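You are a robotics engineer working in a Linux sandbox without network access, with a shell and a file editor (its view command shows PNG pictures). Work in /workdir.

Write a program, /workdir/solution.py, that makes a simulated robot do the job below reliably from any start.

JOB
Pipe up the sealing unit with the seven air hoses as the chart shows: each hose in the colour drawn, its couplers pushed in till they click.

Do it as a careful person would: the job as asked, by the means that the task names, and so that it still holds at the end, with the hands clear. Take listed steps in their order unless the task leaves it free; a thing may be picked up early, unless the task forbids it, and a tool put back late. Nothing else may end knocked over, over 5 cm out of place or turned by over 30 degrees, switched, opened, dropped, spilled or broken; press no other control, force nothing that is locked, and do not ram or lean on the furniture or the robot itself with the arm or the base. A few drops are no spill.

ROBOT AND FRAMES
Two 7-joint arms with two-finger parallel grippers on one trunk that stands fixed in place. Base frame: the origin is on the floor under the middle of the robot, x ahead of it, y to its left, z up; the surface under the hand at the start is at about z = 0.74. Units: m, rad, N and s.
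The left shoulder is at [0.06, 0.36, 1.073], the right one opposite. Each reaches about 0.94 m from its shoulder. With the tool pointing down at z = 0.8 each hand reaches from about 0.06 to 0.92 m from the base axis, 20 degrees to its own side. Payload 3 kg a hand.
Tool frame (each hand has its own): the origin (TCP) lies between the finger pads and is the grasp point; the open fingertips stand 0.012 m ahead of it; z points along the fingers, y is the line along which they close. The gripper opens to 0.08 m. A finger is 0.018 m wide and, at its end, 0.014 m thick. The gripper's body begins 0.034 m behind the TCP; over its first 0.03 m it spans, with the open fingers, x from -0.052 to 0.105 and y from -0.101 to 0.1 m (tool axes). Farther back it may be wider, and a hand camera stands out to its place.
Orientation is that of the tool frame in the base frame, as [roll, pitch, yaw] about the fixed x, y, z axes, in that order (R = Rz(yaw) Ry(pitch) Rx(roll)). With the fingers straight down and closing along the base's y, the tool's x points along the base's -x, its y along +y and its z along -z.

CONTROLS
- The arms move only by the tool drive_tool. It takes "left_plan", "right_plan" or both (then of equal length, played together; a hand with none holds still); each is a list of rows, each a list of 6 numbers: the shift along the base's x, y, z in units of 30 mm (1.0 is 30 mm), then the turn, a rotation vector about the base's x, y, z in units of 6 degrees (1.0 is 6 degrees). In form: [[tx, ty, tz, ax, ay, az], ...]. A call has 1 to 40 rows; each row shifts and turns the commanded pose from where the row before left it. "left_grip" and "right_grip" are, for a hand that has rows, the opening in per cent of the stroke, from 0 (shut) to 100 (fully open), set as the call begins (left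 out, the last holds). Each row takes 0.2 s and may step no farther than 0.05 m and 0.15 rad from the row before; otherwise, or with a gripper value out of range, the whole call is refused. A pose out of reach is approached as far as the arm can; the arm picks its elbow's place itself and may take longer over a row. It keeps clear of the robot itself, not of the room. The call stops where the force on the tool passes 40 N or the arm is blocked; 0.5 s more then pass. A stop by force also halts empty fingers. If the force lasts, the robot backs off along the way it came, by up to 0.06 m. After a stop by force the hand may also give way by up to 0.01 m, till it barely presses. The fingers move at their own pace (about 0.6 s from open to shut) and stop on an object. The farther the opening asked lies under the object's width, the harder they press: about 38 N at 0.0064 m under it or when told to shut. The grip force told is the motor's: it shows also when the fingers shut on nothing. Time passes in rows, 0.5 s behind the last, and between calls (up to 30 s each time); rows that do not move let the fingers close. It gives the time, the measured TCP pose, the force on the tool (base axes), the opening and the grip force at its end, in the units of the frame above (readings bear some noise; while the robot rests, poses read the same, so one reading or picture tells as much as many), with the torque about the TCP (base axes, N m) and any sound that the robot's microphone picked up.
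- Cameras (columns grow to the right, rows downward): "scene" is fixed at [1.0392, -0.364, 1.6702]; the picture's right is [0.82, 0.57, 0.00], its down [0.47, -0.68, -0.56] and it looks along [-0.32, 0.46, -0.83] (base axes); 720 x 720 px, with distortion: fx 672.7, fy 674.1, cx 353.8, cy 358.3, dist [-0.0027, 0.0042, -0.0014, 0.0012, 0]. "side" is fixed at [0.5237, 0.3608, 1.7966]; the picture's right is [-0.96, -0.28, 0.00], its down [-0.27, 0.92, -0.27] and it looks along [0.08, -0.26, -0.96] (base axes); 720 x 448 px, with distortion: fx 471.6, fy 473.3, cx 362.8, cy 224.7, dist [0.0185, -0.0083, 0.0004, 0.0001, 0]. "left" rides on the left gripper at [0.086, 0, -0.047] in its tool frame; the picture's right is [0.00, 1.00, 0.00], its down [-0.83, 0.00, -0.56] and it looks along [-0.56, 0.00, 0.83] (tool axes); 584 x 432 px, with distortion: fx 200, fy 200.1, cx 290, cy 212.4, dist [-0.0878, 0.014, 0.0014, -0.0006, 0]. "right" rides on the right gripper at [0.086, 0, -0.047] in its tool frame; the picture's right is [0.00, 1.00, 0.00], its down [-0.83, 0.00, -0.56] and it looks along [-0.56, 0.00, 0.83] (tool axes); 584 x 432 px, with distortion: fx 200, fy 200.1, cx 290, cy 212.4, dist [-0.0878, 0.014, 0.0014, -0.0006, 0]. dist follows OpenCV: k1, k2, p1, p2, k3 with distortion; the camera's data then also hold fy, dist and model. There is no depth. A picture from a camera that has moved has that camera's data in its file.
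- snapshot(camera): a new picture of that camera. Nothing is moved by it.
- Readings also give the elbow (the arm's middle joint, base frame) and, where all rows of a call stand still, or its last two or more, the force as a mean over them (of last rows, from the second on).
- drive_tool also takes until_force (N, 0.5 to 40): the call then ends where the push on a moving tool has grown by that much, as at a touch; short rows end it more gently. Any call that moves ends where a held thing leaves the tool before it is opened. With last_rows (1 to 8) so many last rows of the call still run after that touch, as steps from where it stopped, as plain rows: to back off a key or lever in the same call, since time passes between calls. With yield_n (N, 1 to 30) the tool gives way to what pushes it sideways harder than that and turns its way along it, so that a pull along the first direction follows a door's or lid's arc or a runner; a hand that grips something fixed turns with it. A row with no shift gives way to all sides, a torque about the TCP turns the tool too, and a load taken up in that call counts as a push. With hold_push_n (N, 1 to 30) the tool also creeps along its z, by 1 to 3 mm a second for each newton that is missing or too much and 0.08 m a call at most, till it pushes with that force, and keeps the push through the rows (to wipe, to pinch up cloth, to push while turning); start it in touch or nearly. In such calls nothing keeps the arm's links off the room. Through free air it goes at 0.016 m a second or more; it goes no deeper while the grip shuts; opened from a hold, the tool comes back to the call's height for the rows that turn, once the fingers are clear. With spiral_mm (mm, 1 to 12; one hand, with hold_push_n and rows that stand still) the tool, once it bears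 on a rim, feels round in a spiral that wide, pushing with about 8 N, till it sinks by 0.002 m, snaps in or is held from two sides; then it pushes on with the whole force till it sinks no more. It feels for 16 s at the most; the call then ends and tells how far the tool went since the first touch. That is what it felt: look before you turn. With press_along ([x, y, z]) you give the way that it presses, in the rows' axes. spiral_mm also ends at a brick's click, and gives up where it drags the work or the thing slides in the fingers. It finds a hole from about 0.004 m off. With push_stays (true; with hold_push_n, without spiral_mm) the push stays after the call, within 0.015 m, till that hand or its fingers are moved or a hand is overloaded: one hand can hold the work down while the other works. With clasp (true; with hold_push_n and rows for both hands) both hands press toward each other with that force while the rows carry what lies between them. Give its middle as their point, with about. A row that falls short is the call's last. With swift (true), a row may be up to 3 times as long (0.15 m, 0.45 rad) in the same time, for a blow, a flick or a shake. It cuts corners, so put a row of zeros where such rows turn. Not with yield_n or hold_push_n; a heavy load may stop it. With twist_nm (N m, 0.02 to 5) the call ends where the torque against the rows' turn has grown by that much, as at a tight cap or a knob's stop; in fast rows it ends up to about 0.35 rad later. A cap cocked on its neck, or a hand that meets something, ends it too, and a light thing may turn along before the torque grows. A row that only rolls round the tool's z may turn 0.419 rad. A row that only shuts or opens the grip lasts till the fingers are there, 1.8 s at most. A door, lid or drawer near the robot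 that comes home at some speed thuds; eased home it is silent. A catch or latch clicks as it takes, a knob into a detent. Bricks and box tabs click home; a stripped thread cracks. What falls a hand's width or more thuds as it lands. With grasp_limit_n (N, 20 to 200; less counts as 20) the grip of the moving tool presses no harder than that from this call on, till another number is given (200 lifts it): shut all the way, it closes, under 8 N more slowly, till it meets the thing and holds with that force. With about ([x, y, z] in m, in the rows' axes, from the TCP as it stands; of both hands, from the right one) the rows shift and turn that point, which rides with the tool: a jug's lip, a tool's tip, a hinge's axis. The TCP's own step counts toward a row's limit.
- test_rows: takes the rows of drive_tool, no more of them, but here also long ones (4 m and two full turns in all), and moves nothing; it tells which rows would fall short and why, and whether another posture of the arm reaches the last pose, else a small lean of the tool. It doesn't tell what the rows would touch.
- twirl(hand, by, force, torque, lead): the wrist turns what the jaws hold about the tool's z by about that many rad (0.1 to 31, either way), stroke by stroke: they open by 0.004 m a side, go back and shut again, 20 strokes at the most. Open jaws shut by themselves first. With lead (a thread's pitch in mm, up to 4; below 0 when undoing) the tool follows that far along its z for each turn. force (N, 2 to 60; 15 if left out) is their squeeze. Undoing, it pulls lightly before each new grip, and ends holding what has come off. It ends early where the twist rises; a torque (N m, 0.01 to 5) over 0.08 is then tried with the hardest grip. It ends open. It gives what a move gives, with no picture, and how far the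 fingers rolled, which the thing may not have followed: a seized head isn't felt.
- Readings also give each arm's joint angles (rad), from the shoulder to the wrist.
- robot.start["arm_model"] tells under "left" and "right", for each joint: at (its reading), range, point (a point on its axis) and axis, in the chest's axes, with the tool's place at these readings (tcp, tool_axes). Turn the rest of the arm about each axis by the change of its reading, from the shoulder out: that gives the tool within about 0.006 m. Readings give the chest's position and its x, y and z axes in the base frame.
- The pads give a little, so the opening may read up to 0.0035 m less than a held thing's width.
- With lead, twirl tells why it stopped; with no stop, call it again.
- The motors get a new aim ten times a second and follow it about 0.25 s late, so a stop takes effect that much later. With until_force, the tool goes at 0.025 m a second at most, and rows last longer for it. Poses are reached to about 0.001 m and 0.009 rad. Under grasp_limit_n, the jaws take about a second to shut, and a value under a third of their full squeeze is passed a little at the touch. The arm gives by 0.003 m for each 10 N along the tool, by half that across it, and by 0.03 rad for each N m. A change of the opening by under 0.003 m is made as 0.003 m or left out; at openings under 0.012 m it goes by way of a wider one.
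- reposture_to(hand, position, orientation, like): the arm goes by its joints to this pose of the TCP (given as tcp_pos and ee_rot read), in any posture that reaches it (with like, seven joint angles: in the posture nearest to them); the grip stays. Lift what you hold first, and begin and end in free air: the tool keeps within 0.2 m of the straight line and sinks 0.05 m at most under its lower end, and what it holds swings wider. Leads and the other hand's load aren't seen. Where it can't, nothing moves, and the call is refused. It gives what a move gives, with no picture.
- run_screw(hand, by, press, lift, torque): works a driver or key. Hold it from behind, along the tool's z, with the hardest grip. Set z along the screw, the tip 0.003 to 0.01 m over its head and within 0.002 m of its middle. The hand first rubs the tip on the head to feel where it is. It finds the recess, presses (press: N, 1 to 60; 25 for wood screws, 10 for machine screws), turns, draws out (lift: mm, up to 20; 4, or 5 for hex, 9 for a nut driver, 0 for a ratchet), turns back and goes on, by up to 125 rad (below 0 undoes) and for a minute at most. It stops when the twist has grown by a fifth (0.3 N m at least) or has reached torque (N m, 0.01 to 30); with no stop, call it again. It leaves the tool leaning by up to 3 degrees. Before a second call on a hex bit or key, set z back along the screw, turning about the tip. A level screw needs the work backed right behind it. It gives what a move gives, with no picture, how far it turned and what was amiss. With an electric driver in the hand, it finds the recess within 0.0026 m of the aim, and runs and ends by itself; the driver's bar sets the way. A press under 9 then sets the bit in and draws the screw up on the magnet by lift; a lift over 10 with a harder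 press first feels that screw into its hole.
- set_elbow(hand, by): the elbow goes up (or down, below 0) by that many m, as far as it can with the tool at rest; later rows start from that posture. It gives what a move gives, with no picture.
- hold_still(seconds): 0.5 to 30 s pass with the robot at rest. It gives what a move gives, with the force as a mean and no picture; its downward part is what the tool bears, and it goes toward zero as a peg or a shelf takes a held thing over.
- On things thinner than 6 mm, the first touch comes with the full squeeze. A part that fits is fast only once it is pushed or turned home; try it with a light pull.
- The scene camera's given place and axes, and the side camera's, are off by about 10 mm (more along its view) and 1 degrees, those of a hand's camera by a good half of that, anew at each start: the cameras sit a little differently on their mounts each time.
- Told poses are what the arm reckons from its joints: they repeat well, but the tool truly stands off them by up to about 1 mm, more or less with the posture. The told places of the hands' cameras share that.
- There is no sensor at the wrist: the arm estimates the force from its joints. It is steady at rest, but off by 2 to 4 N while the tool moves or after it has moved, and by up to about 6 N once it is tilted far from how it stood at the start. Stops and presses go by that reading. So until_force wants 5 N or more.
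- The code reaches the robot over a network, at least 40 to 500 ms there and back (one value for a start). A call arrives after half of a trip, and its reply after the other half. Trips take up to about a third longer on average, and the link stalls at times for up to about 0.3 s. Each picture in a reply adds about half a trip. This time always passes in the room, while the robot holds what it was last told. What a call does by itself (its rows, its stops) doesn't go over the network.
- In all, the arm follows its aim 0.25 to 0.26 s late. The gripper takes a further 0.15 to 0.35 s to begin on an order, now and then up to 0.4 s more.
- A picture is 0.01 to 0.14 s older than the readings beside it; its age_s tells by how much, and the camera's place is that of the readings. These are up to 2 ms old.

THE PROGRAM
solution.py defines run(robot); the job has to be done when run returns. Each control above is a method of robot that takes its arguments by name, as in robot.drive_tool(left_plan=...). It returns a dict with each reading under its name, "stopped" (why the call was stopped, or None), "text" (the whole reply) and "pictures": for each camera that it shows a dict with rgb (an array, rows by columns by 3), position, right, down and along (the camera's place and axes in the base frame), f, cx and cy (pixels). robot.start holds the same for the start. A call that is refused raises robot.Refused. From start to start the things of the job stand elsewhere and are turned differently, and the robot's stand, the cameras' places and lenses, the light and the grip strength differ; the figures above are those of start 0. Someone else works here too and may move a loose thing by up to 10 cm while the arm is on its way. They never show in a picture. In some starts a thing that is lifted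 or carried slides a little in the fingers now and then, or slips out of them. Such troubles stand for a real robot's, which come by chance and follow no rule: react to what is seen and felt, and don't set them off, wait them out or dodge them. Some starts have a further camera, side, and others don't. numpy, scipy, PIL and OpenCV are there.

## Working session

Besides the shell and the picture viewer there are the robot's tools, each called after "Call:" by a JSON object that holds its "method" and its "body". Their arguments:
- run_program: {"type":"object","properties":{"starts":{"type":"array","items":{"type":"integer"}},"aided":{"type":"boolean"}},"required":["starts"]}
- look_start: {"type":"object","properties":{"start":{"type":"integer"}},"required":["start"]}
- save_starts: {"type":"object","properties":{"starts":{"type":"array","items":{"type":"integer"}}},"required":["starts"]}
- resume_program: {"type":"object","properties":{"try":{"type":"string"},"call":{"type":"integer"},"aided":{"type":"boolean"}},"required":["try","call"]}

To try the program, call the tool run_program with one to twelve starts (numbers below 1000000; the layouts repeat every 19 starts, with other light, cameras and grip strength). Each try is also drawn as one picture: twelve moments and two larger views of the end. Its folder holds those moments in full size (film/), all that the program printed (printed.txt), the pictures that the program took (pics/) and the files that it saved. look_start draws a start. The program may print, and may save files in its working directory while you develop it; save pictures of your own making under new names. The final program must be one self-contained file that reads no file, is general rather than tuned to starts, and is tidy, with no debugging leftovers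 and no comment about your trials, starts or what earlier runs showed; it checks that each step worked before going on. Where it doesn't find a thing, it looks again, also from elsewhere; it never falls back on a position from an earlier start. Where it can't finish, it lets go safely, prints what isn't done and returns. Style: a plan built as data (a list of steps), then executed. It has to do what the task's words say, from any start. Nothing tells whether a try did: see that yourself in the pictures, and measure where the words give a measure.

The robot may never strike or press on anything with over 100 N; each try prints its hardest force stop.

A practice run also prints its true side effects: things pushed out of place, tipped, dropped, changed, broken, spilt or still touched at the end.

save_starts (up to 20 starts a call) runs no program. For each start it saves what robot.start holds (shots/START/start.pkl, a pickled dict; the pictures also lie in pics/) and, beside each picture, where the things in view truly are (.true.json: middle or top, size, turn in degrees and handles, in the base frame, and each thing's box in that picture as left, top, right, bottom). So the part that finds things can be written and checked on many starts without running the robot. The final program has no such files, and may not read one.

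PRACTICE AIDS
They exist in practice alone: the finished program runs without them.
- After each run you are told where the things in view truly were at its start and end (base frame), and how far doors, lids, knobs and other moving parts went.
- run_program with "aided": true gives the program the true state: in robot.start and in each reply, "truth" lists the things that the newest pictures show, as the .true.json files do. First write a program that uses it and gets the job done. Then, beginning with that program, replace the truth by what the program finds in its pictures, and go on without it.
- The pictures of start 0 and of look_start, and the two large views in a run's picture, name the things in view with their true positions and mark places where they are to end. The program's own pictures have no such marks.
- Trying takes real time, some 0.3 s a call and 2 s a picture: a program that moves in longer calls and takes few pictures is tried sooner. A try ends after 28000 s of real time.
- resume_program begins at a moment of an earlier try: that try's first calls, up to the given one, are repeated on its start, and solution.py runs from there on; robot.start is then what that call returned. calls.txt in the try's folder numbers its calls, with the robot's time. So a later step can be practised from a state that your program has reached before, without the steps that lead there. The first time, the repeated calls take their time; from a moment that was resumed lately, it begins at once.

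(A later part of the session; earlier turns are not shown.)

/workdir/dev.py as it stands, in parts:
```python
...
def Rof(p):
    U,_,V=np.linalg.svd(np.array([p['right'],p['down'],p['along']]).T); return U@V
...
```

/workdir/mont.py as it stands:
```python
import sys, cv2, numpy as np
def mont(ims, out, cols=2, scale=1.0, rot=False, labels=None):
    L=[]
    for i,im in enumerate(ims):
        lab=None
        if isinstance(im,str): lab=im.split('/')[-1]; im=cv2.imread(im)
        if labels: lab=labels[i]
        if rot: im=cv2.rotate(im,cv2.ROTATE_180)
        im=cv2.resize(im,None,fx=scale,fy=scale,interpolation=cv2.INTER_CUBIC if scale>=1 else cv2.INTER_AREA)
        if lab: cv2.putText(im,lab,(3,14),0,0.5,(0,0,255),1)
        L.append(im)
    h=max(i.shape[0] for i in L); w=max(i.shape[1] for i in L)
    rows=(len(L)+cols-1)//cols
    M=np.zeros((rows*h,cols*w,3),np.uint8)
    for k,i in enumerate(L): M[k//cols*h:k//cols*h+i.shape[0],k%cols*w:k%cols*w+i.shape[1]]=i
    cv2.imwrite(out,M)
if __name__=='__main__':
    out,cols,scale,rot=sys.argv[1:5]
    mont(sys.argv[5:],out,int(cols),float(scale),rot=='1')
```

Call:
{"method": "run_program", "body": {"starts": [19,20,21,22,23,24,25,26,27,28]}}

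```text
start 19: the program ran to its end; ended at 12 s after 12 calls; force stops 0; side effects: none; picture: runs/006_start19/film.png
truly, at the start (base frame, m): black air hose middle [0.445, 0.377, 0.743]; black coupler middle [0.458, 0.251, 0.747], turned -164.0 degrees; black coupler middle [0.501, 0.264, 0.747], turned -164.0 degrees; blue air hose middle [0.616, -0.251, 0.743]; blue coupler middle [0.553, -0.141, 0.747], turned -169.0 degrees; blue coupler middle [0.595, -0.126, 0.747], turned 124.0 degrees; black air hose middle [0.716, 0.278, 0.743]; black coupler middle [0.681, 0.156, 0.747], turned 0.0 degrees; black coupler middle [0.726, 0.151, 0.747], turned 153.0 degrees; blue air hose middle [0.637, 0.373, 0.743]; blue coupler middle [0.576, 0.262, 0.747], turned 137.0 degrees; blue coupler middle [0.619, 0.248, 0.747], turned 136.0 degrees; yellow air hose middle [0.55, -0.108, 0.743]; yellow coupler middle [0.61, -0.014, 0.747], turned 147.0 degrees; yellow coupler middle [0.652, -0.029, 0.747], turned 130.0 degrees; black air hose middle [0.724, -0.274, 0.743]
truly, at the end (base frame, m): black air hose middle [0.445, 0.377, 0.743]; black coupler middle [0.458, 0.251, 0.747], turned -164.0 degrees; black coupler middle [0.501, 0.264, 0.747], turned -164.0 degrees; blue air hose middle [0.616, -0.251, 0.743]; blue coupler middle [0.553, -0.141, 0.747], turned -169.0 degrees; blue coupler middle [0.595, -0.126, 0.747], turned 124.0 degrees; black air hose middle [0.716, 0.278, 0.743]; black coupler middle [0.681, 0.156, 0.747], turned 0.0 degrees; black coupler middle [0.726, 0.151, 0.747], turned 153.0 degrees; blue air hose middle [0.637, 0.373, 0.743]; blue coupler middle [0.576, 0.262, 0.747], turned 137.0 degrees; blue coupler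 middle [0.619, 0.248, 0.747], turned 136.0 degrees; yellow air hose middle [0.55, -0.108, 0.743]; yellow coupler middle [0.61, -0.014, 0.747], turned 147.0 degrees; yellow coupler middle [0.652, -0.029, 0.747], turned 130.0 degrees; black air hose middle [0.724, -0.274, 0.743]
begin 1798076368.6431737
0.7573156472686601 -0.0007399536582417196
end 28.170727014541626

start 20: the program ran to its end; ended at 12 s after 12 calls; force stops 0; side effects: none; picture: runs/006_start20/film.png
truly, at the start (base frame, m): black air hose middle [0.621, 0.304, 0.743]; black coupler middle [0.573, 0.187, 0.747], turned -4.0 degrees; black coupler middle [0.617, 0.178, 0.747], turned 144.0 degrees; blue air hose middle [0.467, -0.252, 0.743]; blue coupler middle [0.483, -0.126, 0.747], turned 146.0 degrees; blue coupler middle [0.526, -0.14, 0.747], turned 105.0 degrees; black air hose middle [0.605, 0.393, 0.745]; black coupler middle [0.658, 0.277, 0.747], turned 34.0 degrees; black coupler middle [0.694, 0.304, 0.747], turned -66.0 degrees; blue air hose middle [0.513, 0.413, 0.743]; blue coupler middle [0.54, 0.29, 0.747], turned 63.0 degrees; blue coupler middle [0.581, 0.306, 0.747], turned -172.0 degrees; yellow air hose middle [0.455, -0.044, 0.743]; yellow coupler middle [0.466, 0.082, 0.747], turned 27.0 degrees; yellow coupler middle [0.509, 0.07, 0.747], turned 137.0 degrees; black air hose middle [0.645, -0.213, 0.743]
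truly, at the end (base frame, m): black air hose middle [0.621, 0.304, 0.743]; black coupler middle [0.573, 0.187, 0.747], turned -4.0 degrees; black coupler middle [0.617, 0.178, 0.747], turned 144.0 degrees; blue air hose middle [0.467, -0.252, 0.743]; blue coupler middle [0.483, -0.126, 0.747], turned 146.0 degrees; blue coupler middle [0.526, -0.14, 0.747], turned 105.0 degrees; black air hose middle [0.605, 0.393, 0.745]; black coupler middle [0.658, 0.277, 0.747], turned 34.0 degrees; black coupler middle [0.694, 0.304, 0.747], turned -66.0 degrees; blue air hose middle [0.513, 0.413, 0.743]; blue coupler middle [0.54, 0.29, 0.747], turned 63.0 degrees; blue coupler middle [0.581, 0.306, 0.747], turned -172.0 degrees; yellow air hose middle [0.455, -0.044, 0.743]; yellow coupler middle [0.466, 0.082, 0.747], turned 27.0 degrees; yellow coupler middle [0.509, 0.07, 0.747], turned 137.0 degrees; black air hose middle [0.645, -0.213, 0.743]
begin 1798076371.720508
0.7596655270522659 0.055618652479946164
end 25.897902250289917

start 21: the program ran to its end; ended at 12 s after 12 calls; force stops 0; side effects: none; picture: runs/006_start21/film.png
truly, at the start (base frame, m): black air hose middle [0.371, 0.4, 0.743]; black coupler middle [0.394, 0.275, 0.747], turned 27.0 degrees; black coupler middle [0.436, 0.291, 0.747], turned -168.0 degrees; blue air hose middle [0.457, -0.242, 0.743]; blue coupler middle [0.505, -0.125, 0.747], turned 140.0 degrees; blue coupler middle [0.543, -0.149, 0.747], turned 82.0 degrees; black air hose middle [0.629, 0.291, 0.743]; black coupler middle [0.557, 0.19, 0.747], turned -28.0 degrees; black coupler middle [0.595, 0.167, 0.747], turned 142.0 degrees; blue air hose middle [0.471, 0.226, 0.743]; blue coupler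 middle [0.469, 0.096, 0.747], turned 179.0 degrees; blue coupler middle [0.511, 0.113, 0.747], turned -165.0 degrees; yellow air hose middle [0.485, -0.089, 0.743]; yellow coupler middle [0.499, 0.028, 0.747], turned 165.0 degrees; yellow coupler middle [0.544, 0.026, 0.747], turned 160.0 degrees; black air hose middle [0.617, -0.272, 0.743]
truly, at the end (base frame, m): black air hose middle [0.371, 0.4, 0.743]; black coupler middle [0.394, 0.275, 0.747], turned 27.0 degrees; black coupler middle [0.436, 0.291, 0.747], turned -168.0 degrees; blue air hose middle [0.457, -0.242, 0.743]; blue coupler middle [0.505, -0.125, 0.747], turned 140.0 degrees; blue coupler middle [0.543, -0.149, 0.747], turned 82.0 degrees; black air hose middle [0.629, 0.291, 0.743]; black coupler middle [0.557, 0.19, 0.747], turned -28.0 degrees; black coupler middle [0.595, 0.167, 0.747], turned 142.0 degrees; blue air hose middle [0.471, 0.226, 0.743]; blue coupler middle [0.469, 0.096, 0.747], turned 179.0 degrees; blue coupler middle [0.511, 0.113, 0.747], turned -165.0 degrees; yellow air hose middle [0.485, -0.089, 0.743]; yellow coupler middle [0.499, 0.028, 0.747], turned 165.0 degrees; yellow coupler middle [0.544, 0.026, 0.747], turned 160.0 degrees; black air hose middle [0.617, -0.272, 0.743]
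begin 1798076456.4725
0.656307393374181 0.0009512669719300565
end 22.079097747802734

start 22: the program ran to its end; ended at 14 s after 12 calls; force stops 0; side effects: none; picture: runs/006_start22/film.png
truly, at the start (base frame, m): black air hose middle [0.439, 0.418, 0.743]; black coupler middle [0.381, 0.305, 0.747], turned -10.0 degrees; black coupler middle [0.424, 0.292, 0.747], turned 146.0 degrees; blue air hose middle [0.499, -0.156, 0.744]; blue coupler middle [0.439, -0.046, 0.747], turned -163.0 degrees; blue coupler middle [0.481, -0.029, 0.747], turned -155.0 degrees; black air hose middle [0.492, 0.327, 0.747]; black coupler middle [0.527, 0.205, 0.747], turned 36.0 degrees; black coupler middle [0.566, 0.228, 0.747], turned 168.0 degrees; blue air hose middle [0.521, 0.467, 0.743]; blue coupler middle [0.466, 0.353, 0.747], turned 144.0 degrees; blue coupler middle [0.509, 0.341, 0.747], turned 139.0 degrees; yellow air hose middle [0.465, 0.001, 0.743]; yellow coupler middle [0.419, 0.119, 0.747], turned 116.0 degrees; yellow coupler middle [0.463, 0.127, 0.747], turned 167.0 degrees; black air hose middle [0.487, -0.271, 0.743]
truly, at the end (base frame, m): black air hose middle [0.439, 0.418, 0.743]; black coupler middle [0.381, 0.305, 0.747], turned -10.0 degrees; black coupler middle [0.424, 0.292, 0.747], turned 146.0 degrees; blue air hose middle [0.499, -0.156, 0.744]; blue coupler middle [0.439, -0.046, 0.747], turned -163.0 degrees; blue coupler middle [0.481, -0.029, 0.747], turned -155.0 degrees; black air hose middle [0.492, 0.327, 0.747]; black coupler middle [0.527, 0.205, 0.747], turned 36.0 degrees; black coupler middle [0.566, 0.228, 0.747], turned 168.0 degrees; blue air hose middle [0.521, 0.467, 0.743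]; blue coupler middle [0.466, 0.353, 0.747], turned 144.0 degrees; blue coupler middle [0.509, 0.341, 0.747], turned 139.0 degrees; yellow air hose middle [0.465, 0.001, 0.743]; yellow coupler middle [0.419, 0.119, 0.747], turned 116.0 degrees; yellow coupler middle [0.463, 0.127, 0.747], turned 167.0 degrees; black air hose middle [0.487, -0.271, 0.743]
begin 1798076415.6947336
0.6474241592290838 0.09664154352315009
end 26.556310653686523

start 23: the program ran to its end; ended at 17 s after 12 calls; force stops 0; side effects: none; picture: runs/006_start23/film.png
truly, at the start (base frame, m): black air hose middle [0.369, 0.477, 0.744]; black coupler middle [0.388, 0.349, 0.747], turned -170.0 degrees; black coupler middle [0.429, 0.369, 0.747], turned -158.0 degrees; blue air hose middle [0.443, -0.218, 0.743]; blue coupler middle [0.39, -0.103, 0.747], turned 157.0 degrees; blue coupler middle [0.433, -0.092, 0.747], turned 164.0 degrees; black air hose middle [0.545, 0.44, 0.743]; black coupler middle [0.576, 0.316, 0.747], turned 30.0 degrees; black coupler middle [0.617, 0.335, 0.747], turned -176.0 degrees; blue air hose middle [0.44, 0.441, 0.743]; blue coupler middle [0.484, 0.323, 0.747], turned -164.0 degrees; blue coupler middle [0.522, 0.345, 0.747], turned -164.0 degrees; yellow air hose middle [0.455, 0.114, 0.743]; yellow coupler middle [0.367, 0.204, 0.747], turned 160.0 degrees; yellow coupler middle [0.404, 0.229, 0.747], turned -172.0 degrees; black air hose middle [0.496, -0.341, 0.744]
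truly, at the end (base frame, m): black air hose middle [0.369, 0.477, 0.744]; black coupler middle [0.388, 0.349, 0.747], turned -170.0 degrees; black coupler middle [0.429, 0.369, 0.747], turned -158.0 degrees; blue air hose middle [0.443, -0.218, 0.743]; blue coupler middle [0.39, -0.103, 0.747], turned 157.0 degrees; blue coupler middle [0.433, -0.092, 0.747], turned 164.0 degrees; black air hose middle [0.545, 0.44, 0.743]; black coupler middle [0.576, 0.316, 0.747], turned 30.0 degrees; black coupler middle [0.617, 0.335, 0.747], turned -176.0 degrees; blue air hose middle [0.44, 0.441, 0.743]; blue coupler middle [0.484, 0.323, 0.747], turned -164.0 degrees; blue coupler middle [0.522, 0.345, 0.747], turned -164.0 degrees; yellow air hose middle [0.455, 0.114, 0.743]; yellow coupler middle [0.367, 0.204, 0.747], turned 160.0 degrees; yellow coupler middle [0.404, 0.229, 0.747], turned -172.0 degrees; black air hose middle [0.496, -0.341, 0.744]
begin 1798076418.0777001
0.6555390582703041 0.0421846691866157
end 28.05893611907959

start 24: the program ran to its end; ended at 11 s after 12 calls; force stops 0; side effects: none; picture: runs/006_start24/film.png
truly, at the start (base frame, m): black air hose middle [0.395, 0.298, 0.742]; black coupler middle [0.428, 0.176, 0.747], turned -155.0 degrees; black coupler middle [0.469, 0.196, 0.747], turned -155.0 degrees; blue air hose middle [0.432, -0.398, 0.743]; blue coupler middle [0.434, -0.272, 0.747], turned 152.0 degrees; blue coupler middle [0.479, -0.281, 0.747], turned 109.0 degrees; black air hose middle [0.643, 0.339, 0.743]; black coupler middle [0.612, 0.22, 0.747], turned 20.0 degrees; black coupler middle [0.649, 0.21, 0.747], turned 85.0 degrees; blue air hose middle [0.572, 0.211, 0.743];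 blue coupler middle [0.578, 0.085, 0.747], turned 158.0 degrees; blue coupler middle [0.622, 0.094, 0.747], turned -177.0 degrees; yellow air hose middle [0.455, -0.153, 0.743]; yellow coupler middle [0.425, -0.038, 0.747], turned -174.0 degrees; yellow coupler middle [0.468, -0.024, 0.747], turned 180.0 degrees; black air hose middle [0.629, -0.307, 0.743]
truly, at the end (base frame, m): black air hose middle [0.395, 0.298, 0.742]; black coupler middle [0.428, 0.176, 0.747], turned -155.0 degrees; black coupler middle [0.469, 0.196, 0.747], turned -155.0 degrees; blue air hose middle [0.432, -0.398, 0.743]; blue coupler middle [0.434, -0.272, 0.747], turned 152.0 degrees; blue coupler middle [0.479, -0.281, 0.747], turned 109.0 degrees; black air hose middle [0.643, 0.339, 0.743]; black coupler middle [0.612, 0.22, 0.747], turned 20.0 degrees; black coupler middle [0.649, 0.21, 0.747], turned 85.0 degrees; blue air hose middle [0.572, 0.211, 0.743]; blue coupler middle [0.578, 0.085, 0.747], turned 158.0 degrees; blue coupler middle [0.622, 0.094, 0.747], turned -177.0 degrees; yellow air hose middle [0.455, -0.153, 0.743]; yellow coupler middle [0.425, -0.038, 0.747], turned -174.0 degrees; yellow coupler middle [0.468, -0.024, 0.747], turned 180.0 degrees; black air hose middle [0.629, -0.307, 0.743]
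begin 1798076369.513007
0.704703023521964 -0.05482599526500011
end 26.22458028793335

start 25: the program ran to its end; ended at 12 s after 12 calls; force stops 0; side effects: none; picture: runs/006_start25/film.png
truly, at the start (base frame, m): black air hose middle [0.485, 0.323, 0.743]; black coupler middle [0.449, 0.201, 0.747], turned -1.0 degrees; black coupler middle [0.494, 0.196, 0.747], turned 153.0 degrees; blue air hose middle [0.479, -0.369, 0.743]; blue coupler middle [0.474, -0.257, 0.747], turned -173.0 degrees; blue coupler middle [0.518, -0.245, 0.747], turned 55.0 degrees; black air hose middle [0.715, 0.272, 0.743]; black coupler middle [0.621, 0.186, 0.747], turned -33.0 degrees; black coupler middle [0.656, 0.159, 0.747], turned 119.0 degrees; blue air hose middle [0.631, 0.123, 0.743]; blue coupler middle [0.634, 0.04, 0.747], turned 40.0 degrees; blue coupler middle [0.67, 0.013, 0.747], turned 133.0 degrees; yellow air hose middle [0.472, -0.097, 0.743]; yellow coupler middle [0.458, 0.028, 0.747], turned 123.0 degrees; yellow coupler middle [0.503, 0.025, 0.747], turned 150.0 degrees; black air hose middle [0.553, -0.522, 0.744]
truly, at the end (base frame, m): black air hose middle [0.485, 0.323, 0.743]; black coupler middle [0.449, 0.201, 0.747], turned -1.0 degrees; black coupler middle [0.494, 0.196, 0.747], turned 153.0 degrees; blue air hose middle [0.479, -0.369, 0.743]; blue coupler middle [0.474, -0.257, 0.747], turned -173.0 degrees; blue coupler middle [0.518, -0.245, 0.747], turned 55.0 degrees; black air hose middle [0.715, 0.272, 0.743]; black coupler middle [0.621, 0.186, 0.747], turned -33.0 degrees; black coupler middle [0.656, 0.159, 0.747], turned 119.0 degrees; blue air hose middle [0.631, 0.123, 0.743]; blue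 coupler middle [0.634, 0.04, 0.747], turned 40.0 degrees; blue coupler middle [0.67, 0.013, 0.747], turned 133.0 degrees; yellow air hose middle [0.472, -0.097, 0.743]; yellow coupler middle [0.458, 0.028, 0.747], turned 123.0 degrees; yellow coupler middle [0.503, 0.025, 0.747], turned 150.0 degrees; black air hose middle [0.553, -0.522, 0.744]
begin 1798076416.411743
0.704326899099489 -0.09921797673230376
end 23.641072750091553

start 26: the program ran to its end; ended at 13 s after 12 calls; force stops 0; side effects: none; picture: runs/006_start26/film.png
truly, at the start (base frame, m): black air hose middle [0.552, 0.334, 0.743]; black coupler middle [0.584, 0.212, 0.747], turned 32.0 degrees; black coupler middle [0.627, 0.23, 0.747], turned -174.0 degrees; blue air hose middle [0.521, -0.202, 0.743]; blue coupler middle [0.468, -0.087, 0.747], turned 19.0 degrees; blue coupler middle [0.512, -0.076, 0.747], turned 173.0 degrees; black air hose middle [0.678, 0.437, 0.743]; black coupler middle [0.641, 0.316, 0.747], turned -1.0 degrees; black coupler middle [0.685, 0.311, 0.747], turned 152.0 degrees; blue air hose middle [0.501, 0.452, 0.744]; blue coupler middle [0.551, 0.339, 0.747], turned 22.0 degrees; blue coupler middle [0.589, 0.357, 0.747], turned 68.0 degrees; yellow air hose middle [0.485, 0.008, 0.743]; yellow coupler middle [0.486, 0.108, 0.747], turned -178.0 degrees; yellow coupler middle [0.53, 0.121, 0.747], turned -174.0 degrees; black air hose middle [0.701, -0.121, 0.743]
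truly, at the end (base frame, m): black air hose middle [0.552, 0.334, 0.743]; black coupler middle [0.584, 0.212, 0.747], turned 32.0 degrees; black coupler middle [0.627, 0.23, 0.747], turned -174.0 degrees; blue air hose middle [0.521, -0.202, 0.743]; blue coupler middle [0.468, -0.087, 0.747], turned 19.0 degrees; blue coupler middle [0.512, -0.076, 0.747], turned 173.0 degrees; black air hose middle [0.678, 0.437, 0.743]; black coupler middle [0.641, 0.316, 0.747], turned -1.0 degrees; black coupler middle [0.685, 0.311, 0.747], turned 152.0 degrees; blue air hose middle [0.501, 0.452, 0.744]; blue coupler middle [0.551, 0.339, 0.747], turned 22.0 degrees; blue coupler middle [0.589, 0.357, 0.747], turned 68.0 degrees; yellow air hose middle [0.485, 0.008, 0.743]; yellow coupler middle [0.486, 0.108, 0.747], turned -178.0 degrees; yellow coupler middle [0.53, 0.121, 0.747], turned -174.0 degrees; black air hose middle [0.701, -0.121, 0.743]
begin 1798076451.664786
0.7478699729008152 0.09149277527146416
end 21.92838954925537

start 27: the program ran to its end; ended at 15 s after 12 calls; force stops 0; side effects: none; picture: runs/006_start27/film.png
truly, at the start (base frame, m): black air hose middle [0.651, 0.207, 0.743]; black coupler middle [0.61, 0.104, 0.747], turned -33.0 degrees; black coupler middle [0.646, 0.077, 0.747], turned 133.0 degrees; blue air hose middle [0.587, -0.272, 0.747]; blue coupler middle [0.553, -0.153, 0.747], turned 17.0 degrees; blue coupler middle [0.598, -0.146, 0.747], turned -176.0 degrees; black air hose middle [0.741, 0.331, 0.743]; black coupler middle [0.672, 0.225, 0.747], turned -19.0 degrees; black coupler middle [0.713, 0.207, 0.747], turned 133.0 degrees; blue air hose middle [0.587, 0.292, 0.743]; blue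 coupler middle [0.567, 0.167, 0.747], turned 148.0 degrees; blue coupler middle [0.612, 0.168, 0.747], turned 150.0 degrees; yellow air hose middle [0.652, -0.103, 0.743]; yellow coupler middle [0.57, -0.006, 0.747], turned 157.0 degrees; yellow coupler middle [0.609, 0.016, 0.747], turned -175.0 degrees; black air hose middle [0.543, -0.397, 0.743]
truly, at the end (base frame, m): black air hose middle [0.651, 0.207, 0.743]; black coupler middle [0.61, 0.104, 0.747], turned -33.0 degrees; black coupler middle [0.646, 0.077, 0.747], turned 133.0 degrees; blue air hose middle [0.587, -0.272, 0.747]; blue coupler middle [0.553, -0.153, 0.747], turned 17.0 degrees; blue coupler middle [0.598, -0.146, 0.747], turned -176.0 degrees; black air hose middle [0.741, 0.331, 0.743]; black coupler middle [0.672, 0.225, 0.747], turned -19.0 degrees; black coupler middle [0.713, 0.207, 0.747], turned 133.0 degrees; blue air hose middle [0.587, 0.292, 0.743]; blue coupler middle [0.567, 0.167, 0.747], turned 148.0 degrees; blue coupler middle [0.612, 0.168, 0.747], turned 150.0 degrees; yellow air hose middle [0.652, -0.103, 0.743]; yellow coupler middle [0.57, -0.006, 0.747], turned 157.0 degrees; yellow coupler middle [0.609, 0.016, 0.747], turned -175.0 degrees; black air hose middle [0.543, -0.397, 0.743]
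begin 1798076416.6856518
0.7674264584938305 0.01802518755274353
end 27.556358098983765

start 28: the program ran to its end; ended at 13 s after 12 calls; force stops 0; side effects: none; picture: runs/006_start28/film.png
truly, at the start (base frame, m): black air hose middle [0.522, 0.297, 0.745]; black coupler middle [0.463, 0.18, 0.747], turned -37.0 degrees; black coupler middle [0.486, 0.187, 0.747], turned -36.0 degrees; blue air hose middle [0.568, -0.245, 0.743]; blue coupler middle [0.567, -0.116, 0.747], turned 51.0 degrees; blue coupler middle [0.611, -0.128, 0.747], turned 165.0 degrees; black air hose middle [0.639, 0.332, 0.743]; black coupler middle [0.662, 0.208, 0.747], turned 26.0 degrees; black coupler middle [0.704, 0.223, 0.747], turned -180.0 degrees; blue air hose middle [0.525, 0.229, 0.743]; blue coupler middle [0.566, 0.107, 0.747], turned 165.0 degrees; blue coupler middle [0.604, 0.132, 0.747], turned -173.0 degrees; yellow air hose middle [0.497, -0.089, 0.743]; yellow coupler middle [0.497, 0.038, 0.747], turned 116.0 degrees; yellow coupler middle [0.541, 0.03, 0.747], turned 144.0 degrees; black air hose middle [0.601, -0.365, 0.744]
truly, at the end (base frame, m): black air hose middle [0.522, 0.297, 0.745]; black coupler middle [0.463, 0.18, 0.747], turned -37.0 degrees; black coupler middle [0.486, 0.187, 0.747], turned -36.0 degrees; blue air hose middle [0.568, -0.245, 0.743]; blue coupler middle [0.567, -0.116, 0.747], turned 51.0 degrees; blue coupler middle [0.611, -0.128, 0.747], turned 165.0 degrees; black air hose middle [0.639, 0.332, 0.743]; black coupler middle [0.662, 0.208, 0.747], turned 26.0 degrees; black coupler middle [0.704, 0.223, 0.747], turned -180.0 degrees; blue air hose middle [0.525, 0.229, 0.743]; blue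 coupler middle [0.566, 0.107, 0.747], turned 165.0 degrees; blue coupler middle [0.604, 0.132, 0.747], turned -173.0 degrees; yellow air hose middle [0.497, -0.089, 0.743]; yellow coupler middle [0.497, 0.038, 0.747], turned 116.0 degrees; yellow coupler middle [0.541, 0.03, 0.747], turned 144.0 degrees; black air hose middle [0.601, -0.365, 0.744]
begin 1798076368.6287968
0.7604769079875016 0.006373333245878
end 30.69501519203186
```

Call:
{"method": "run_program", "body": {"starts": [29,30,31,32,33,34,35,36,37]}}

```text
start 29: the program ran to its end; ended at 12 s after 12 calls; force stops 0; side effects: none; picture: runs/007_start29/film.png
truly, at the start (base frame, m): black air hose middle [0.446, 0.367, 0.742]; black coupler middle [0.477, 0.244, 0.747], turned -156.0 degrees; black coupler middle [0.518, 0.263, 0.747], turned -156.0 degrees; blue air hose middle [0.524, -0.322, 0.744]; blue coupler middle [0.468, -0.209, 0.747], turned 36.0 degrees; blue coupler middle [0.509, -0.196, 0.747], turned 10.0 degrees; black air hose middle [0.569, 0.247, 0.744]; black coupler middle [0.602, 0.124, 0.747], turned -158.0 degrees; black coupler middle [0.644, 0.144, 0.747], turned -157.0 degrees; blue air hose middle [0.554, 0.361, 0.743]; blue coupler middle [0.577, 0.237, 0.747], turned 33.0 degrees; blue coupler middle [0.619, 0.254, 0.747], turned -176.0 degrees; yellow air hose middle [0.549, -0.1, 0.743]; yellow coupler middle [0.604, 0.013, 0.747], turned 134.0 degrees; yellow coupler middle [0.642, -0.011, 0.747], turned 138.0 degrees; black air hose middle [0.56, -0.209, 0.743]
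truly, at the end (base frame, m): black air hose middle [0.446, 0.367, 0.742]; black coupler middle [0.477, 0.244, 0.747], turned -156.0 degrees; black coupler middle [0.518, 0.263, 0.747], turned -156.0 degrees; blue air hose middle [0.524, -0.322, 0.744]; blue coupler middle [0.468, -0.209, 0.747], turned 36.0 degrees; blue coupler middle [0.509, -0.196, 0.747], turned 10.0 degrees; black air hose middle [0.569, 0.247, 0.744]; black coupler middle [0.602, 0.124, 0.747], turned -158.0 degrees; black coupler middle [0.644, 0.144, 0.747], turned -157.0 degrees; blue air hose middle [0.554, 0.361, 0.743]; blue coupler middle [0.577, 0.237, 0.747], turned 33.0 degrees; blue coupler middle [0.619, 0.254, 0.747], turned -176.0 degrees; yellow air hose middle [0.549, -0.1, 0.743]; yellow coupler middle [0.604, 0.013, 0.747], turned 134.0 degrees; yellow coupler middle [0.642, -0.011, 0.747], turned 138.0 degrees; black air hose middle [0.56, -0.209, 0.743]
begin 1798076572.9705093
0.7636067397590288 -0.005316407492554187
end 23.115867376327515

start 30: the program ran to its end; ended at 16 s after 12 calls; force stops 0; side effects: none; picture: runs/007_start30/film.png
truly, at the start (base frame, m): black air hose middle [0.547, 0.372, 0.744]; black coupler middle [0.493, 0.257, 0.747], turned -52.0 degrees; black coupler middle [0.536, 0.246, 0.747], turned 87.0 degrees; blue air hose middle [0.378, -0.353, 0.741]; blue coupler middle [0.42, -0.234, 0.747], turned -30.0 degrees; blue coupler middle [0.459, -0.257, 0.747], turned -29.0 degrees; black air hose middle [0.517, 0.2, 0.743]; black coupler middle [0.56, 0.081, 0.747], turned 38.0 degrees; black coupler middle [0.599, 0.103, 0.747], turned 69.0 degrees; blue air hose middle [0.489, 0.244, 0.745]; blue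 coupler middle [0.463, 0.118, 0.747], turned -5.0 degrees; blue coupler middle [0.506, 0.122, 0.747], turned -2.0 degrees; yellow air hose middle [0.438, -0.166, 0.743]; yellow coupler middle [0.422, -0.056, 0.747], turned 160.0 degrees; yellow coupler middle [0.467, -0.057, 0.747], turned 162.0 degrees; black air hose middle [0.592, -0.255, 0.743]
truly, at the end (base frame, m): black air hose middle [0.547, 0.372, 0.744]; black coupler middle [0.493, 0.257, 0.747], turned -52.0 degrees; black coupler middle [0.536, 0.246, 0.747], turned 87.0 degrees; blue air hose middle [0.378, -0.353, 0.741]; blue coupler middle [0.42, -0.234, 0.747], turned -30.0 degrees; blue coupler middle [0.459, -0.257, 0.747], turned -29.0 degrees; black air hose middle [0.517, 0.2, 0.743]; black coupler middle [0.56, 0.081, 0.747], turned 38.0 degrees; black coupler middle [0.599, 0.103, 0.747], turned 69.0 degrees; blue air hose middle [0.489, 0.244, 0.745]; blue coupler middle [0.463, 0.118, 0.747], turned -5.0 degrees; blue coupler middle [0.506, 0.122, 0.747], turned -2.0 degrees; yellow air hose middle [0.438, -0.166, 0.743]; yellow coupler middle [0.422, -0.056, 0.747], turned 160.0 degrees; yellow coupler middle [0.467, -0.057, 0.747], turned 162.0 degrees; black air hose middle [0.592, -0.255, 0.743]
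begin 1798076533.7556818
0.6958510742122871 -0.04816226819624423
end 27.20273518562317

start 31: the program ran to its end; ended at 13 s after 12 calls; force stops 0; side effects: none; picture: runs/007_start31/film.png
truly, at the start (base frame, m): black air hose middle [0.451, 0.144, 0.743]; black coupler middle [0.457, 0.02, 0.747], turned 15.0 degrees; black coupler middle [0.501, 0.029, 0.747], turned -178.0 degrees; blue air hose middle [0.367, -0.4, 0.743]; blue coupler middle [0.368, -0.274, 0.747], turned 79.0 degrees; blue coupler middle [0.412, -0.282, 0.747], turned 120.0 degrees; black air hose middle [0.604, 0.26, 0.743]; black coupler middle [0.573, 0.137, 0.747], turned 2.0 degrees; black coupler middle [0.618, 0.134, 0.747], turned 155.0 degrees; blue air hose middle [0.38, 0.204, 0.743]; blue coupler middle [0.397, 0.079, 0.747], turned 165.0 degrees; blue coupler middle [0.44, 0.093, 0.747], turned 54.0 degrees; yellow air hose middle [0.437, -0.196, 0.743]; yellow coupler middle [0.473, -0.099, 0.747], turned 168.0 degrees; yellow coupler middle [0.518, -0.1, 0.747], turned 166.0 degrees; black air hose middle [0.462, -0.336, 0.743]
truly, at the end (base frame, m): black air hose middle [0.451, 0.144, 0.743]; black coupler middle [0.457, 0.02, 0.747], turned 15.0 degrees; black coupler middle [0.501, 0.029, 0.747], turned -178.0 degrees; blue air hose middle [0.367, -0.4, 0.743]; blue coupler middle [0.368, -0.274, 0.747], turned 79.0 degrees; blue coupler middle [0.412, -0.282, 0.747], turned 120.0 degrees; black air hose middle [0.604, 0.26, 0.743]; black coupler middle [0.573, 0.137, 0.747], turned 2.0 degrees; black coupler middle [0.618, 0.134, 0.747], turned 155.0 degrees; blue air hose middle [0.38, 0.204, 0.743]; blue coupler middle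 [0.397, 0.079, 0.747], turned 165.0 degrees; blue coupler middle [0.44, 0.093, 0.747], turned 54.0 degrees; yellow air hose middle [0.437, -0.196, 0.743]; yellow coupler middle [0.473, -0.099, 0.747], turned 168.0 degrees; yellow coupler middle [0.518, -0.1, 0.747], turned 166.0 degrees; black air hose middle [0.462, -0.336, 0.743]
begin 1798076569.4626553
0.657580396336712 -0.11486959400326666
end 23.707498788833618

start 32: the program ran to its end; ended at 11 s after 12 calls; force stops 0; side effects: none; picture: runs/007_start32/film.png
truly, at the start (base frame, m): black air hose middle [0.594, 0.268, 0.743]; black coupler middle [0.561, 0.146, 0.747], turned 2.0 degrees; black coupler middle [0.606, 0.142, 0.747], turned 151.0 degrees; blue air hose middle [0.552, -0.363, 0.743]; blue coupler middle [0.492, -0.251, 0.747], turned -177.0 degrees; blue coupler middle [0.535, -0.238, 0.747], turned 139.0 degrees; black air hose middle [0.629, 0.419, 0.743]; black coupler middle [0.654, 0.295, 0.747], turned 28.0 degrees; black coupler middle [0.695, 0.311, 0.747], turned -167.0 degrees; blue air hose middle [0.731, 0.332, 0.746]; blue coupler middle [0.667, 0.231, 0.747], turned -24.0 degrees; blue coupler middle [0.704, 0.206, 0.747], turned 143.0 degrees; yellow air hose middle [0.53, 0.079, 0.743]; yellow coupler middle [0.475, 0.192, 0.747], turned 144.0 degrees; yellow coupler middle [0.518, 0.205, 0.747], turned 168.0 degrees; black air hose middle [0.577, -0.226, 0.743]
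truly, at the end (base frame, m): black air hose middle [0.594, 0.268, 0.743]; black coupler middle [0.561, 0.146, 0.747], turned 2.0 degrees; black coupler middle [0.606, 0.142, 0.747], turned 151.0 degrees; blue air hose middle [0.552, -0.363, 0.743]; blue coupler middle [0.492, -0.251, 0.747], turned -177.0 degrees; blue coupler middle [0.535, -0.238, 0.747], turned 139.0 degrees; black air hose middle [0.629, 0.419, 0.743]; black coupler middle [0.654, 0.295, 0.747], turned 28.0 degrees; black coupler middle [0.695, 0.311, 0.747], turned -167.0 degrees; blue air hose middle [0.731, 0.332, 0.746]; blue coupler middle [0.667, 0.231, 0.747], turned -24.0 degrees; blue coupler middle [0.704, 0.206, 0.747], turned 143.0 degrees; yellow air hose middle [0.53, 0.079, 0.743]; yellow coupler middle [0.475, 0.192, 0.747], turned 144.0 degrees; yellow coupler middle [0.518, 0.205, 0.747], turned 168.0 degrees; black air hose middle [0.577, -0.226, 0.743]
begin 1798076532.7315552
0.7511883079840278 0.05753914716286183
end 22.363763093948364

start 33: the program ran to its end; ended at 11 s after 12 calls; force stops 0; side effects: none; picture: runs/007_start33/film.png
truly, at the start (base frame, m): black air hose middle [0.582, 0.267, 0.743]; black coupler middle [0.536, 0.153, 0.747], turned 3.0 degrees; black coupler middle [0.579, 0.137, 0.747], turned 156.0 degrees; blue air hose middle [0.498, -0.293, 0.743]; blue coupler middle [0.425, -0.189, 0.747], turned 176.0 degrees; blue coupler middle [0.465, -0.17, 0.747], turned 163.0 degrees; black air hose middle [0.677, 0.324, 0.743]; black coupler middle [0.626, 0.211, 0.747], turned -17.0 degrees; black coupler middle [0.668, 0.196, 0.747], turned 154.0 degrees; blue air hose middle [0.557, 0.388, 0.744]; blue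 coupler middle [0.542, 0.262, 0.747], turned -179.0 degrees; blue coupler middle [0.587, 0.265, 0.747], turned -20.0 degrees; yellow air hose middle [0.467, -0.092, 0.743]; yellow coupler middle [0.495, 0.021, 0.747], turned 160.0 degrees; yellow coupler middle [0.54, 0.015, 0.747], turned 153.0 degrees; black air hose middle [0.614, -0.338, 0.743]
truly, at the end (base frame, m): black air hose middle [0.582, 0.267, 0.743]; black coupler middle [0.536, 0.153, 0.747], turned 3.0 degrees; black coupler middle [0.579, 0.137, 0.747], turned 156.0 degrees; blue air hose middle [0.498, -0.293, 0.743]; blue coupler middle [0.425, -0.189, 0.747], turned 176.0 degrees; blue coupler middle [0.465, -0.17, 0.747], turned 163.0 degrees; black air hose middle [0.677, 0.324, 0.743]; black coupler middle [0.626, 0.211, 0.747], turned -17.0 degrees; black coupler middle [0.668, 0.196, 0.747], turned 154.0 degrees; blue air hose middle [0.557, 0.388, 0.744]; blue coupler middle [0.542, 0.262, 0.747], turned -179.0 degrees; blue coupler middle [0.587, 0.265, 0.747], turned -20.0 degrees; yellow air hose middle [0.467, -0.092, 0.743]; yellow coupler middle [0.495, 0.021, 0.747], turned 160.0 degrees; yellow coupler middle [0.54, 0.015, 0.747], turned 153.0 degrees; black air hose middle [0.614, -0.338, 0.743]
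begin 1798076569.3763666
0.7035377108024682 0.04944008338034468
end 21.744813203811646

start 34: the program ran to its end; ended at 12 s after 12 calls; force stops 0; side effects: none; picture: runs/007_start34/film.png
truly, at the start (base frame, m): black air hose middle [0.514, 0.289, 0.743]; black coupler middle [0.472, 0.17, 0.747], turned -4.0 degrees; black coupler middle [0.516, 0.162, 0.747], turned 150.0 degrees; blue air hose middle [0.486, -0.402, 0.743]; blue coupler middle [0.482, -0.275, 0.747], turned 166.0 degrees; blue coupler middle [0.526, -0.282, 0.747], turned 93.0 degrees; black air hose middle [0.697, 0.142, 0.744]; black coupler middle [0.626, 0.04, 0.747], turned -25.0 degrees; black coupler middle [0.665, 0.018, 0.747], turned 146.0 degrees; blue air hose middle [0.643, 0.101, 0.743]; blue coupler middle [0.572, -0.004, 0.747], turned 124.0 degrees; blue coupler middle [0.613, -0.022, 0.747], turned 127.0 degrees; yellow air hose middle [0.522, -0.195, 0.743]; yellow coupler middle [0.561, -0.099, 0.747], turned 168.0 degrees; yellow coupler middle [0.606, -0.1, 0.747], turned 150.0 degrees; black air hose middle [0.591, -0.294, 0.743]
truly, at the end (base frame, m): black air hose middle [0.514, 0.289, 0.743]; black coupler middle [0.472, 0.17, 0.747], turned -4.0 degrees; black coupler middle [0.516, 0.162, 0.747], turned 150.0 degrees; blue air hose middle [0.486, -0.402, 0.743]; blue coupler middle [0.482, -0.275, 0.747], turned 166.0 degrees; blue coupler middle [0.526, -0.282, 0.747], turned 93.0 degrees; black air hose middle [0.697, 0.142, 0.744]; black coupler middle [0.626, 0.04, 0.747], turned -25.0 degrees; black coupler middle [0.665, 0.018, 0.747], turned 146.0 degrees; blue air hose middle [0.643, 0.101, 0.743]; blue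 coupler middle [0.572, -0.004, 0.747], turned 124.0 degrees; blue coupler middle [0.613, -0.022, 0.747], turned 127.0 degrees; yellow air hose middle [0.522, -0.195, 0.743]; yellow coupler middle [0.561, -0.099, 0.747], turned 168.0 degrees; yellow coupler middle [0.606, -0.1, 0.747], turned 150.0 degrees; black air hose middle [0.591, -0.294, 0.743]
begin 1798076530.4452648
0.7515846363066014 -0.1105462374253262
end 24.504301071166992

start 35: the program ran to its end; ended at 12 s after 12 calls; force stops 0; side effects: none; picture: runs/007_start35/film.png
truly, at the start (base frame, m): black air hose middle [0.433, 0.284, 0.743]; black coupler middle [0.463, 0.198, 0.747], turned -13.0 degrees; black coupler middle [0.505, 0.185, 0.747], turned 153.0 degrees; blue air hose middle [0.478, -0.178, 0.743]; blue coupler middle [0.458, -0.061, 0.747], turned -172.0 degrees; blue coupler middle [0.501, -0.05, 0.747], turned 61.0 degrees; black air hose middle [0.607, 0.327, 0.743]; black coupler middle [0.566, 0.207, 0.747], turned -3.0 degrees; black coupler middle [0.61, 0.2, 0.747], turned 151.0 degrees; blue air hose middle [0.47, 0.423, 0.743]; blue coupler middle [0.441, 0.3, 0.747], turned 11.0 degrees; blue coupler middle [0.486, 0.298, 0.747], turned 151.0 degrees; yellow air hose middle [0.405, 0.033, 0.743]; yellow coupler middle [0.362, 0.152, 0.747], turned 123.0 degrees; yellow coupler middle [0.407, 0.16, 0.747], turned 152.0 degrees; black air hose middle [0.54, -0.169, 0.743]
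truly, at the end (base frame, m): black air hose middle [0.433, 0.284, 0.743]; black coupler middle [0.463, 0.198, 0.747], turned -13.0 degrees; black coupler middle [0.505, 0.185, 0.747], turned 153.0 degrees; blue air hose middle [0.478, -0.178, 0.743]; blue coupler middle [0.458, -0.061, 0.747], turned -172.0 degrees; blue coupler middle [0.501, -0.05, 0.747], turned 61.0 degrees; black air hose middle [0.607, 0.327, 0.743]; black coupler middle [0.566, 0.207, 0.747], turned -3.0 degrees; black coupler middle [0.61, 0.2, 0.747], turned 151.0 degrees; blue air hose middle [0.47, 0.423, 0.743]; blue coupler middle [0.441, 0.3, 0.747], turned 11.0 degrees; blue coupler middle [0.486, 0.298, 0.747], turned 151.0 degrees; yellow air hose middle [0.405, 0.033, 0.743]; yellow coupler middle [0.362, 0.152, 0.747], turned 123.0 degrees; yellow coupler middle [0.407, 0.16, 0.747], turned 152.0 degrees; black air hose middle [0.54, -0.169, 0.743]
begin 1798076571.6410434
0.6481922651584138 0.03827760753934883
end 22.01240563392639

start 36: the program ran to its end; ended at 12 s after 12 calls; force stops 0; side effects: none; picture: runs/007_start36/film.png
truly, at the start (base frame, m): black air hose middle [0.635, 0.253, 0.743]; black coupler middle [0.611, 0.13, 0.747], turned 2.0 degrees; black coupler middle [0.656, 0.13, 0.747], turned 164.0 degrees; blue air hose middle [0.632, -0.202, 0.743]; blue coupler middle [0.57, -0.092, 0.747], turned 162.0 degrees; blue coupler middle [0.613, -0.077, 0.747], turned -173.0 degrees; black air hose middle [0.627, 0.385, 0.743]; black coupler middle [0.652, 0.261, 0.747], turned 27.0 degrees; black coupler middle [0.693, 0.277, 0.747], turned 175.0 degrees; blue air hose middle [0.528, 0.354, 0.743]; blue coupler middle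 [0.539, 0.228, 0.747], turned 163.0 degrees; blue coupler middle [0.583, 0.24, 0.747], turned 162.0 degrees; yellow air hose middle [0.516, -0.056, 0.743]; yellow coupler middle [0.537, 0.069, 0.747], turned 107.0 degrees; yellow coupler middle [0.579, 0.054, 0.747], turned 135.0 degrees; black air hose middle [0.668, -0.181, 0.745]
truly, at the end (base frame, m): black air hose middle [0.635, 0.253, 0.743]; black coupler middle [0.611, 0.13, 0.747], turned 2.0 degrees; black coupler middle [0.656, 0.13, 0.747], turned 164.0 degrees; blue air hose middle [0.632, -0.202, 0.743]; blue coupler middle [0.57, -0.092, 0.747], turned 162.0 degrees; blue coupler middle [0.613, -0.077, 0.747], turned -173.0 degrees; black air hose middle [0.627, 0.385, 0.743]; black coupler middle [0.652, 0.261, 0.747], turned 27.0 degrees; black coupler middle [0.693, 0.277, 0.747], turned 175.0 degrees; blue air hose middle [0.528, 0.354, 0.743]; blue coupler middle [0.539, 0.228, 0.747], turned 163.0 degrees; blue coupler middle [0.583, 0.24, 0.747], turned 162.0 degrees; yellow air hose middle [0.516, -0.056, 0.743]; yellow coupler middle [0.537, 0.069, 0.747], turned 107.0 degrees; yellow coupler middle [0.579, 0.054, 0.747], turned 135.0 degrees; black air hose middle [0.668, -0.181, 0.745]
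begin 1798076528.2554233
0.756848312249619 0.05069279699472294
end 22.94461154937744

start 37: the program ran to its end; ended at 13 s after 12 calls; force stops 0; side effects: none; picture: runs/007_start37/film.png
truly, at the start (base frame, m): black air hose middle [0.626, 0.171, 0.743]; black coupler middle [0.535, 0.082, 0.747], turned -28.0 degrees; black coupler middle [0.571, 0.056, 0.747], turned 113.0 degrees; blue air hose middle [0.543, -0.277, 0.743]; blue coupler middle [0.51, -0.177, 0.747], turned -147.0 degrees; blue coupler middle [0.545, -0.149, 0.747], turned 60.0 degrees; black air hose middle [0.608, 0.31, 0.743]; black coupler middle [0.588, 0.185, 0.747], turned 8.0 degrees; black coupler middle [0.634, 0.185, 0.747], turned 149.0 degrees; blue air hose middle [0.421, 0.255, 0.743]; blue coupler middle [0.458, 0.134, 0.747], turned -170.0 degrees; blue coupler middle [0.498, 0.155, 0.747], turned -179.0 degrees; yellow air hose middle [0.489, -0.176, 0.743]; yellow coupler middle [0.475, -0.073, 0.747], turned -164.0 degrees; yellow coupler middle [0.514, -0.05, 0.747], turned 174.0 degrees; black air hose middle [0.634, -0.312, 0.743]
truly, at the end (base frame, m): black air hose middle [0.626, 0.171, 0.743]; black coupler middle [0.535, 0.082, 0.747], turned -28.0 degrees; black coupler middle [0.571, 0.056, 0.747], turned 113.0 degrees; blue air hose middle [0.543, -0.277, 0.743]; blue coupler middle [0.51, -0.177, 0.747], turned -147.0 degrees; blue coupler middle [0.545, -0.149, 0.747], turned 60.0 degrees; black air hose middle [0.608, 0.31, 0.743]; black coupler middle [0.588, 0.185, 0.747], turned 8.0 degrees; black coupler middle [0.634, 0.185, 0.747], turned 149.0 degrees; blue air hose middle [0.421, 0.255, 0.743]; blue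 coupler middle [0.458, 0.134, 0.747], turned -170.0 degrees; blue coupler middle [0.498, 0.155, 0.747], turned -179.0 degrees; yellow air hose middle [0.489, -0.176, 0.743]; yellow coupler middle [0.475, -0.073, 0.747], turned -164.0 degrees; yellow coupler middle [0.514, -0.05, 0.747], turned 174.0 degrees; black air hose middle [0.634, -0.312, 0.743]
begin 1798076603.633274
0.7096659659023921 -0.04175348348168201
end 21.819027185440063
```

```bash
cd /workdir; cat > t5.py <<'EOF'
from dev import *
from scipy.spatial.transform import Rotation as Rot
np.set_printoptions(precision=4,suppress=True,linewidth=200)
for f in sorted(glob.glob('runs/00[67]*/log.pkl'))[:3]:
    fx,yc,log=pickle.load(open(f,'rb'))
    for h,p,r in sorted(log,key=lambda x:x[0]):
        R=Rot.from_euler('xyz',r[h+'_ee_rot']).as_matrix()
        print(h,(p['position']-r[h+'_tcp_pos'])@R,Rot.from_matrix(R.T@Rof(p)).as_euler('xyz'),p['f'],p['cx'],p['cy'],p['dist'][:2],r[h+'_joint angles'])
EOF
python3 t5.py
```

```text
left [ 0.0853  0.0003 -0.0479] [-0.598   0.0005  1.5702] 200.0 290.0 212.4 [-0.0878  0.014 ] [0.176, 0.302, 0.03, 1.984, 0.037, 1.061, 0.187]
left [ 0.0855 -0.0001 -0.0479] [-0.5974  0.0017  1.5696] 200.0 290.0 212.4 [-0.0878  0.014 ] [0.265, 0.497, 0.038, 1.834, -0.026, 0.81, 0.316]
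left [ 0.0856 -0.0001 -0.0479] [-0.5977  0.0002  1.5709] 200.0 290.0 212.4 [-0.0878  0.014 ] [0.712, 0.567, -0.445, 2.0, -0.45, 0.239, 1.147]
left [ 0.0852  0.0004 -0.0477] [-0.5966 -0.001   1.5702] 200.0 290.0 212.4 [-0.0878  0.014 ] [-0.225, 0.546, 0.459, 2.058, -0.264, 0.363, -0.311]
right [ 0.0866  0.     -0.0469] [-0.5962  0.0011  1.5716] 200.0 290.0 212.4 [-0.0878  0.014 ] [0.12, 0.297, 0.089, 1.995, 0.016, 1.052, 0.201]
right [ 0.0863 -0.0004 -0.0469] [-0.5966  0.0005  1.5702] 200.0 290.0 212.4 [-0.0878  0.014 ] [0.211, 0.499, 0.093, 1.831, -0.056, 0.819, 0.33]
right [ 0.0863 -0.0009 -0.0473] [-0.5972  0.0013  1.5703] 200.0 290.0 212.4 [-0.0878  0.014 ] [0.663, 0.555, -0.401, 2.002, -0.515, 0.246, 1.183]
right [ 0.0868  0.0005 -0.0475] [-0.5966 -0.0001  1.5717] 200.0 290.0 212.4 [-0.0878  0.014 ] [-0.255, 0.555, 0.483, 2.053, -0.305, 0.37, -0.288]
left [ 0.0855 -0.0004 -0.0481] [-0.5975 -0.0018  1.5696] 200.0 290.0 212.4 [-0.0878  0.014 ] [0.079, 0.284, 0.033, 2.011, 0.016, 1.054, 0.103]
left [ 0.0857 -0.0004 -0.048 ] [-0.5985  0.0002  1.5706] 200.0 290.0 212.4 [-0.0878  0.014 ] [0.164, 0.464, 0.051, 1.885, -0.028, 0.794, 0.234]
left [ 0.0853 -0.0004 -0.0474] [-0.5966  0.0006  1.5689] 200.0 290.0 212.4 [-0.0878  0.014 ] [0.63, 0.541, -0.452, 2.058, -0.457, 0.178, 1.065]
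left [ 0.0851 -0.     -0.0483] [-0.5985  0.001   1.5703] 200.0 290.0 212.4 [-0.0878  0.014 ] [-0.379, 0.543, 0.517, 2.082, -0.269, 0.375, -0.405]
right [ 0.086   0.0005 -0.0469] [-0.5991 -0.0003  1.5713] 200.0 290.0 212.4 [-0.0878  0.014 ] [0.18, 0.344, 0.12, 1.927, 0.024, 1.07, 0.284]
right [ 0.0862  0.0002 -0.0473] [-0.598  -0.0002  1.5705] 200.0 290.0 212.4 [-0.0878  0.014 ] [0.286, 0.559, 0.105, 1.731, -0.075, 0.864, 0.428]
right [ 0.0865  0.0003 -0.0472] [-0.5984 -0.0002  1.5694] 200.0 290.0 212.4 [-0.0878  0.014 ] [0.712, 0.6, -0.368, 1.904, -0.532, 0.323, 1.264]
right [ 0.0861  0.0006 -0.047 ] [-0.598  -0.0012  1.5712] 200.0 290.0 212.4 [-0.0878  0.014 ] [-0.113, 0.583, 0.435, 1.986, -0.318, 0.394, -0.187]
left [ 0.0865 -0.0003 -0.0476] [-0.5976  0.0032  1.5705] 200.0 290.0 212.4 [-0.0878  0.014 ] [0.173, 0.044, 0.072, 2.349, 0.059, 0.953, 0.206]
left [ 0.0866 -0.0003 -0.0479] [-0.5964  0.0028  1.5705] 200.0 290.0 212.4 [-0.0878  0.014 ] [0.251, 0.258, 0.099, 2.22, -0.042, 0.668, 0.382]
left [ 0.0859 -0.     -0.0482] [-0.5974  0.0021  1.5715] 200.0 290.0 212.4 [-0.0878  0.014 ] [0.735, 0.344, -0.435, 2.288, -0.97, 0.225, 1.621]
left [ 0.0862 -0.0005 -0.0479] [-0.5952  0.0025  1.5714] 200.0 290.0 212.4 [-0.0878  0.014 ] [-0.401, 0.365, 0.623, 2.403, -0.37, 0.222, -0.182]
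right [ 0.0849  0.0006 -0.0467] [-0.5981  0.0037  1.571 ] 200.0 290.0 212.4 [-0.0878  0.014 ] [0.143, 0.044, 0.105, 2.347, 0.059, 0.956, 0.213]
right [ 0.0852  0.0001 -0.0466] [-0.5979  0.0024  1.5706] 200.0 290.0 212.4 [-0.0878  0.014 ] [0.229, 0.26, 0.127, 2.22, -0.059, 0.66, 0.398]
right [ 0.0855  0.0006 -0.0468] [-0.5965  0.0018  1.5724] 200.0 290.0 212.4 [-0.0878  0.014 ] [0.705, 0.34, -0.398, 2.283, -0.962, 0.237, 1.606]
right [ 0.0849 -0.0001 -0.0468] [-0.5991  0.0017  1.5709] 200.0 290.0 212.4 [-0.0878  0.014 ] [-0.415, 0.374, 0.632, 2.405, -0.389, 0.211, -0.166]
```

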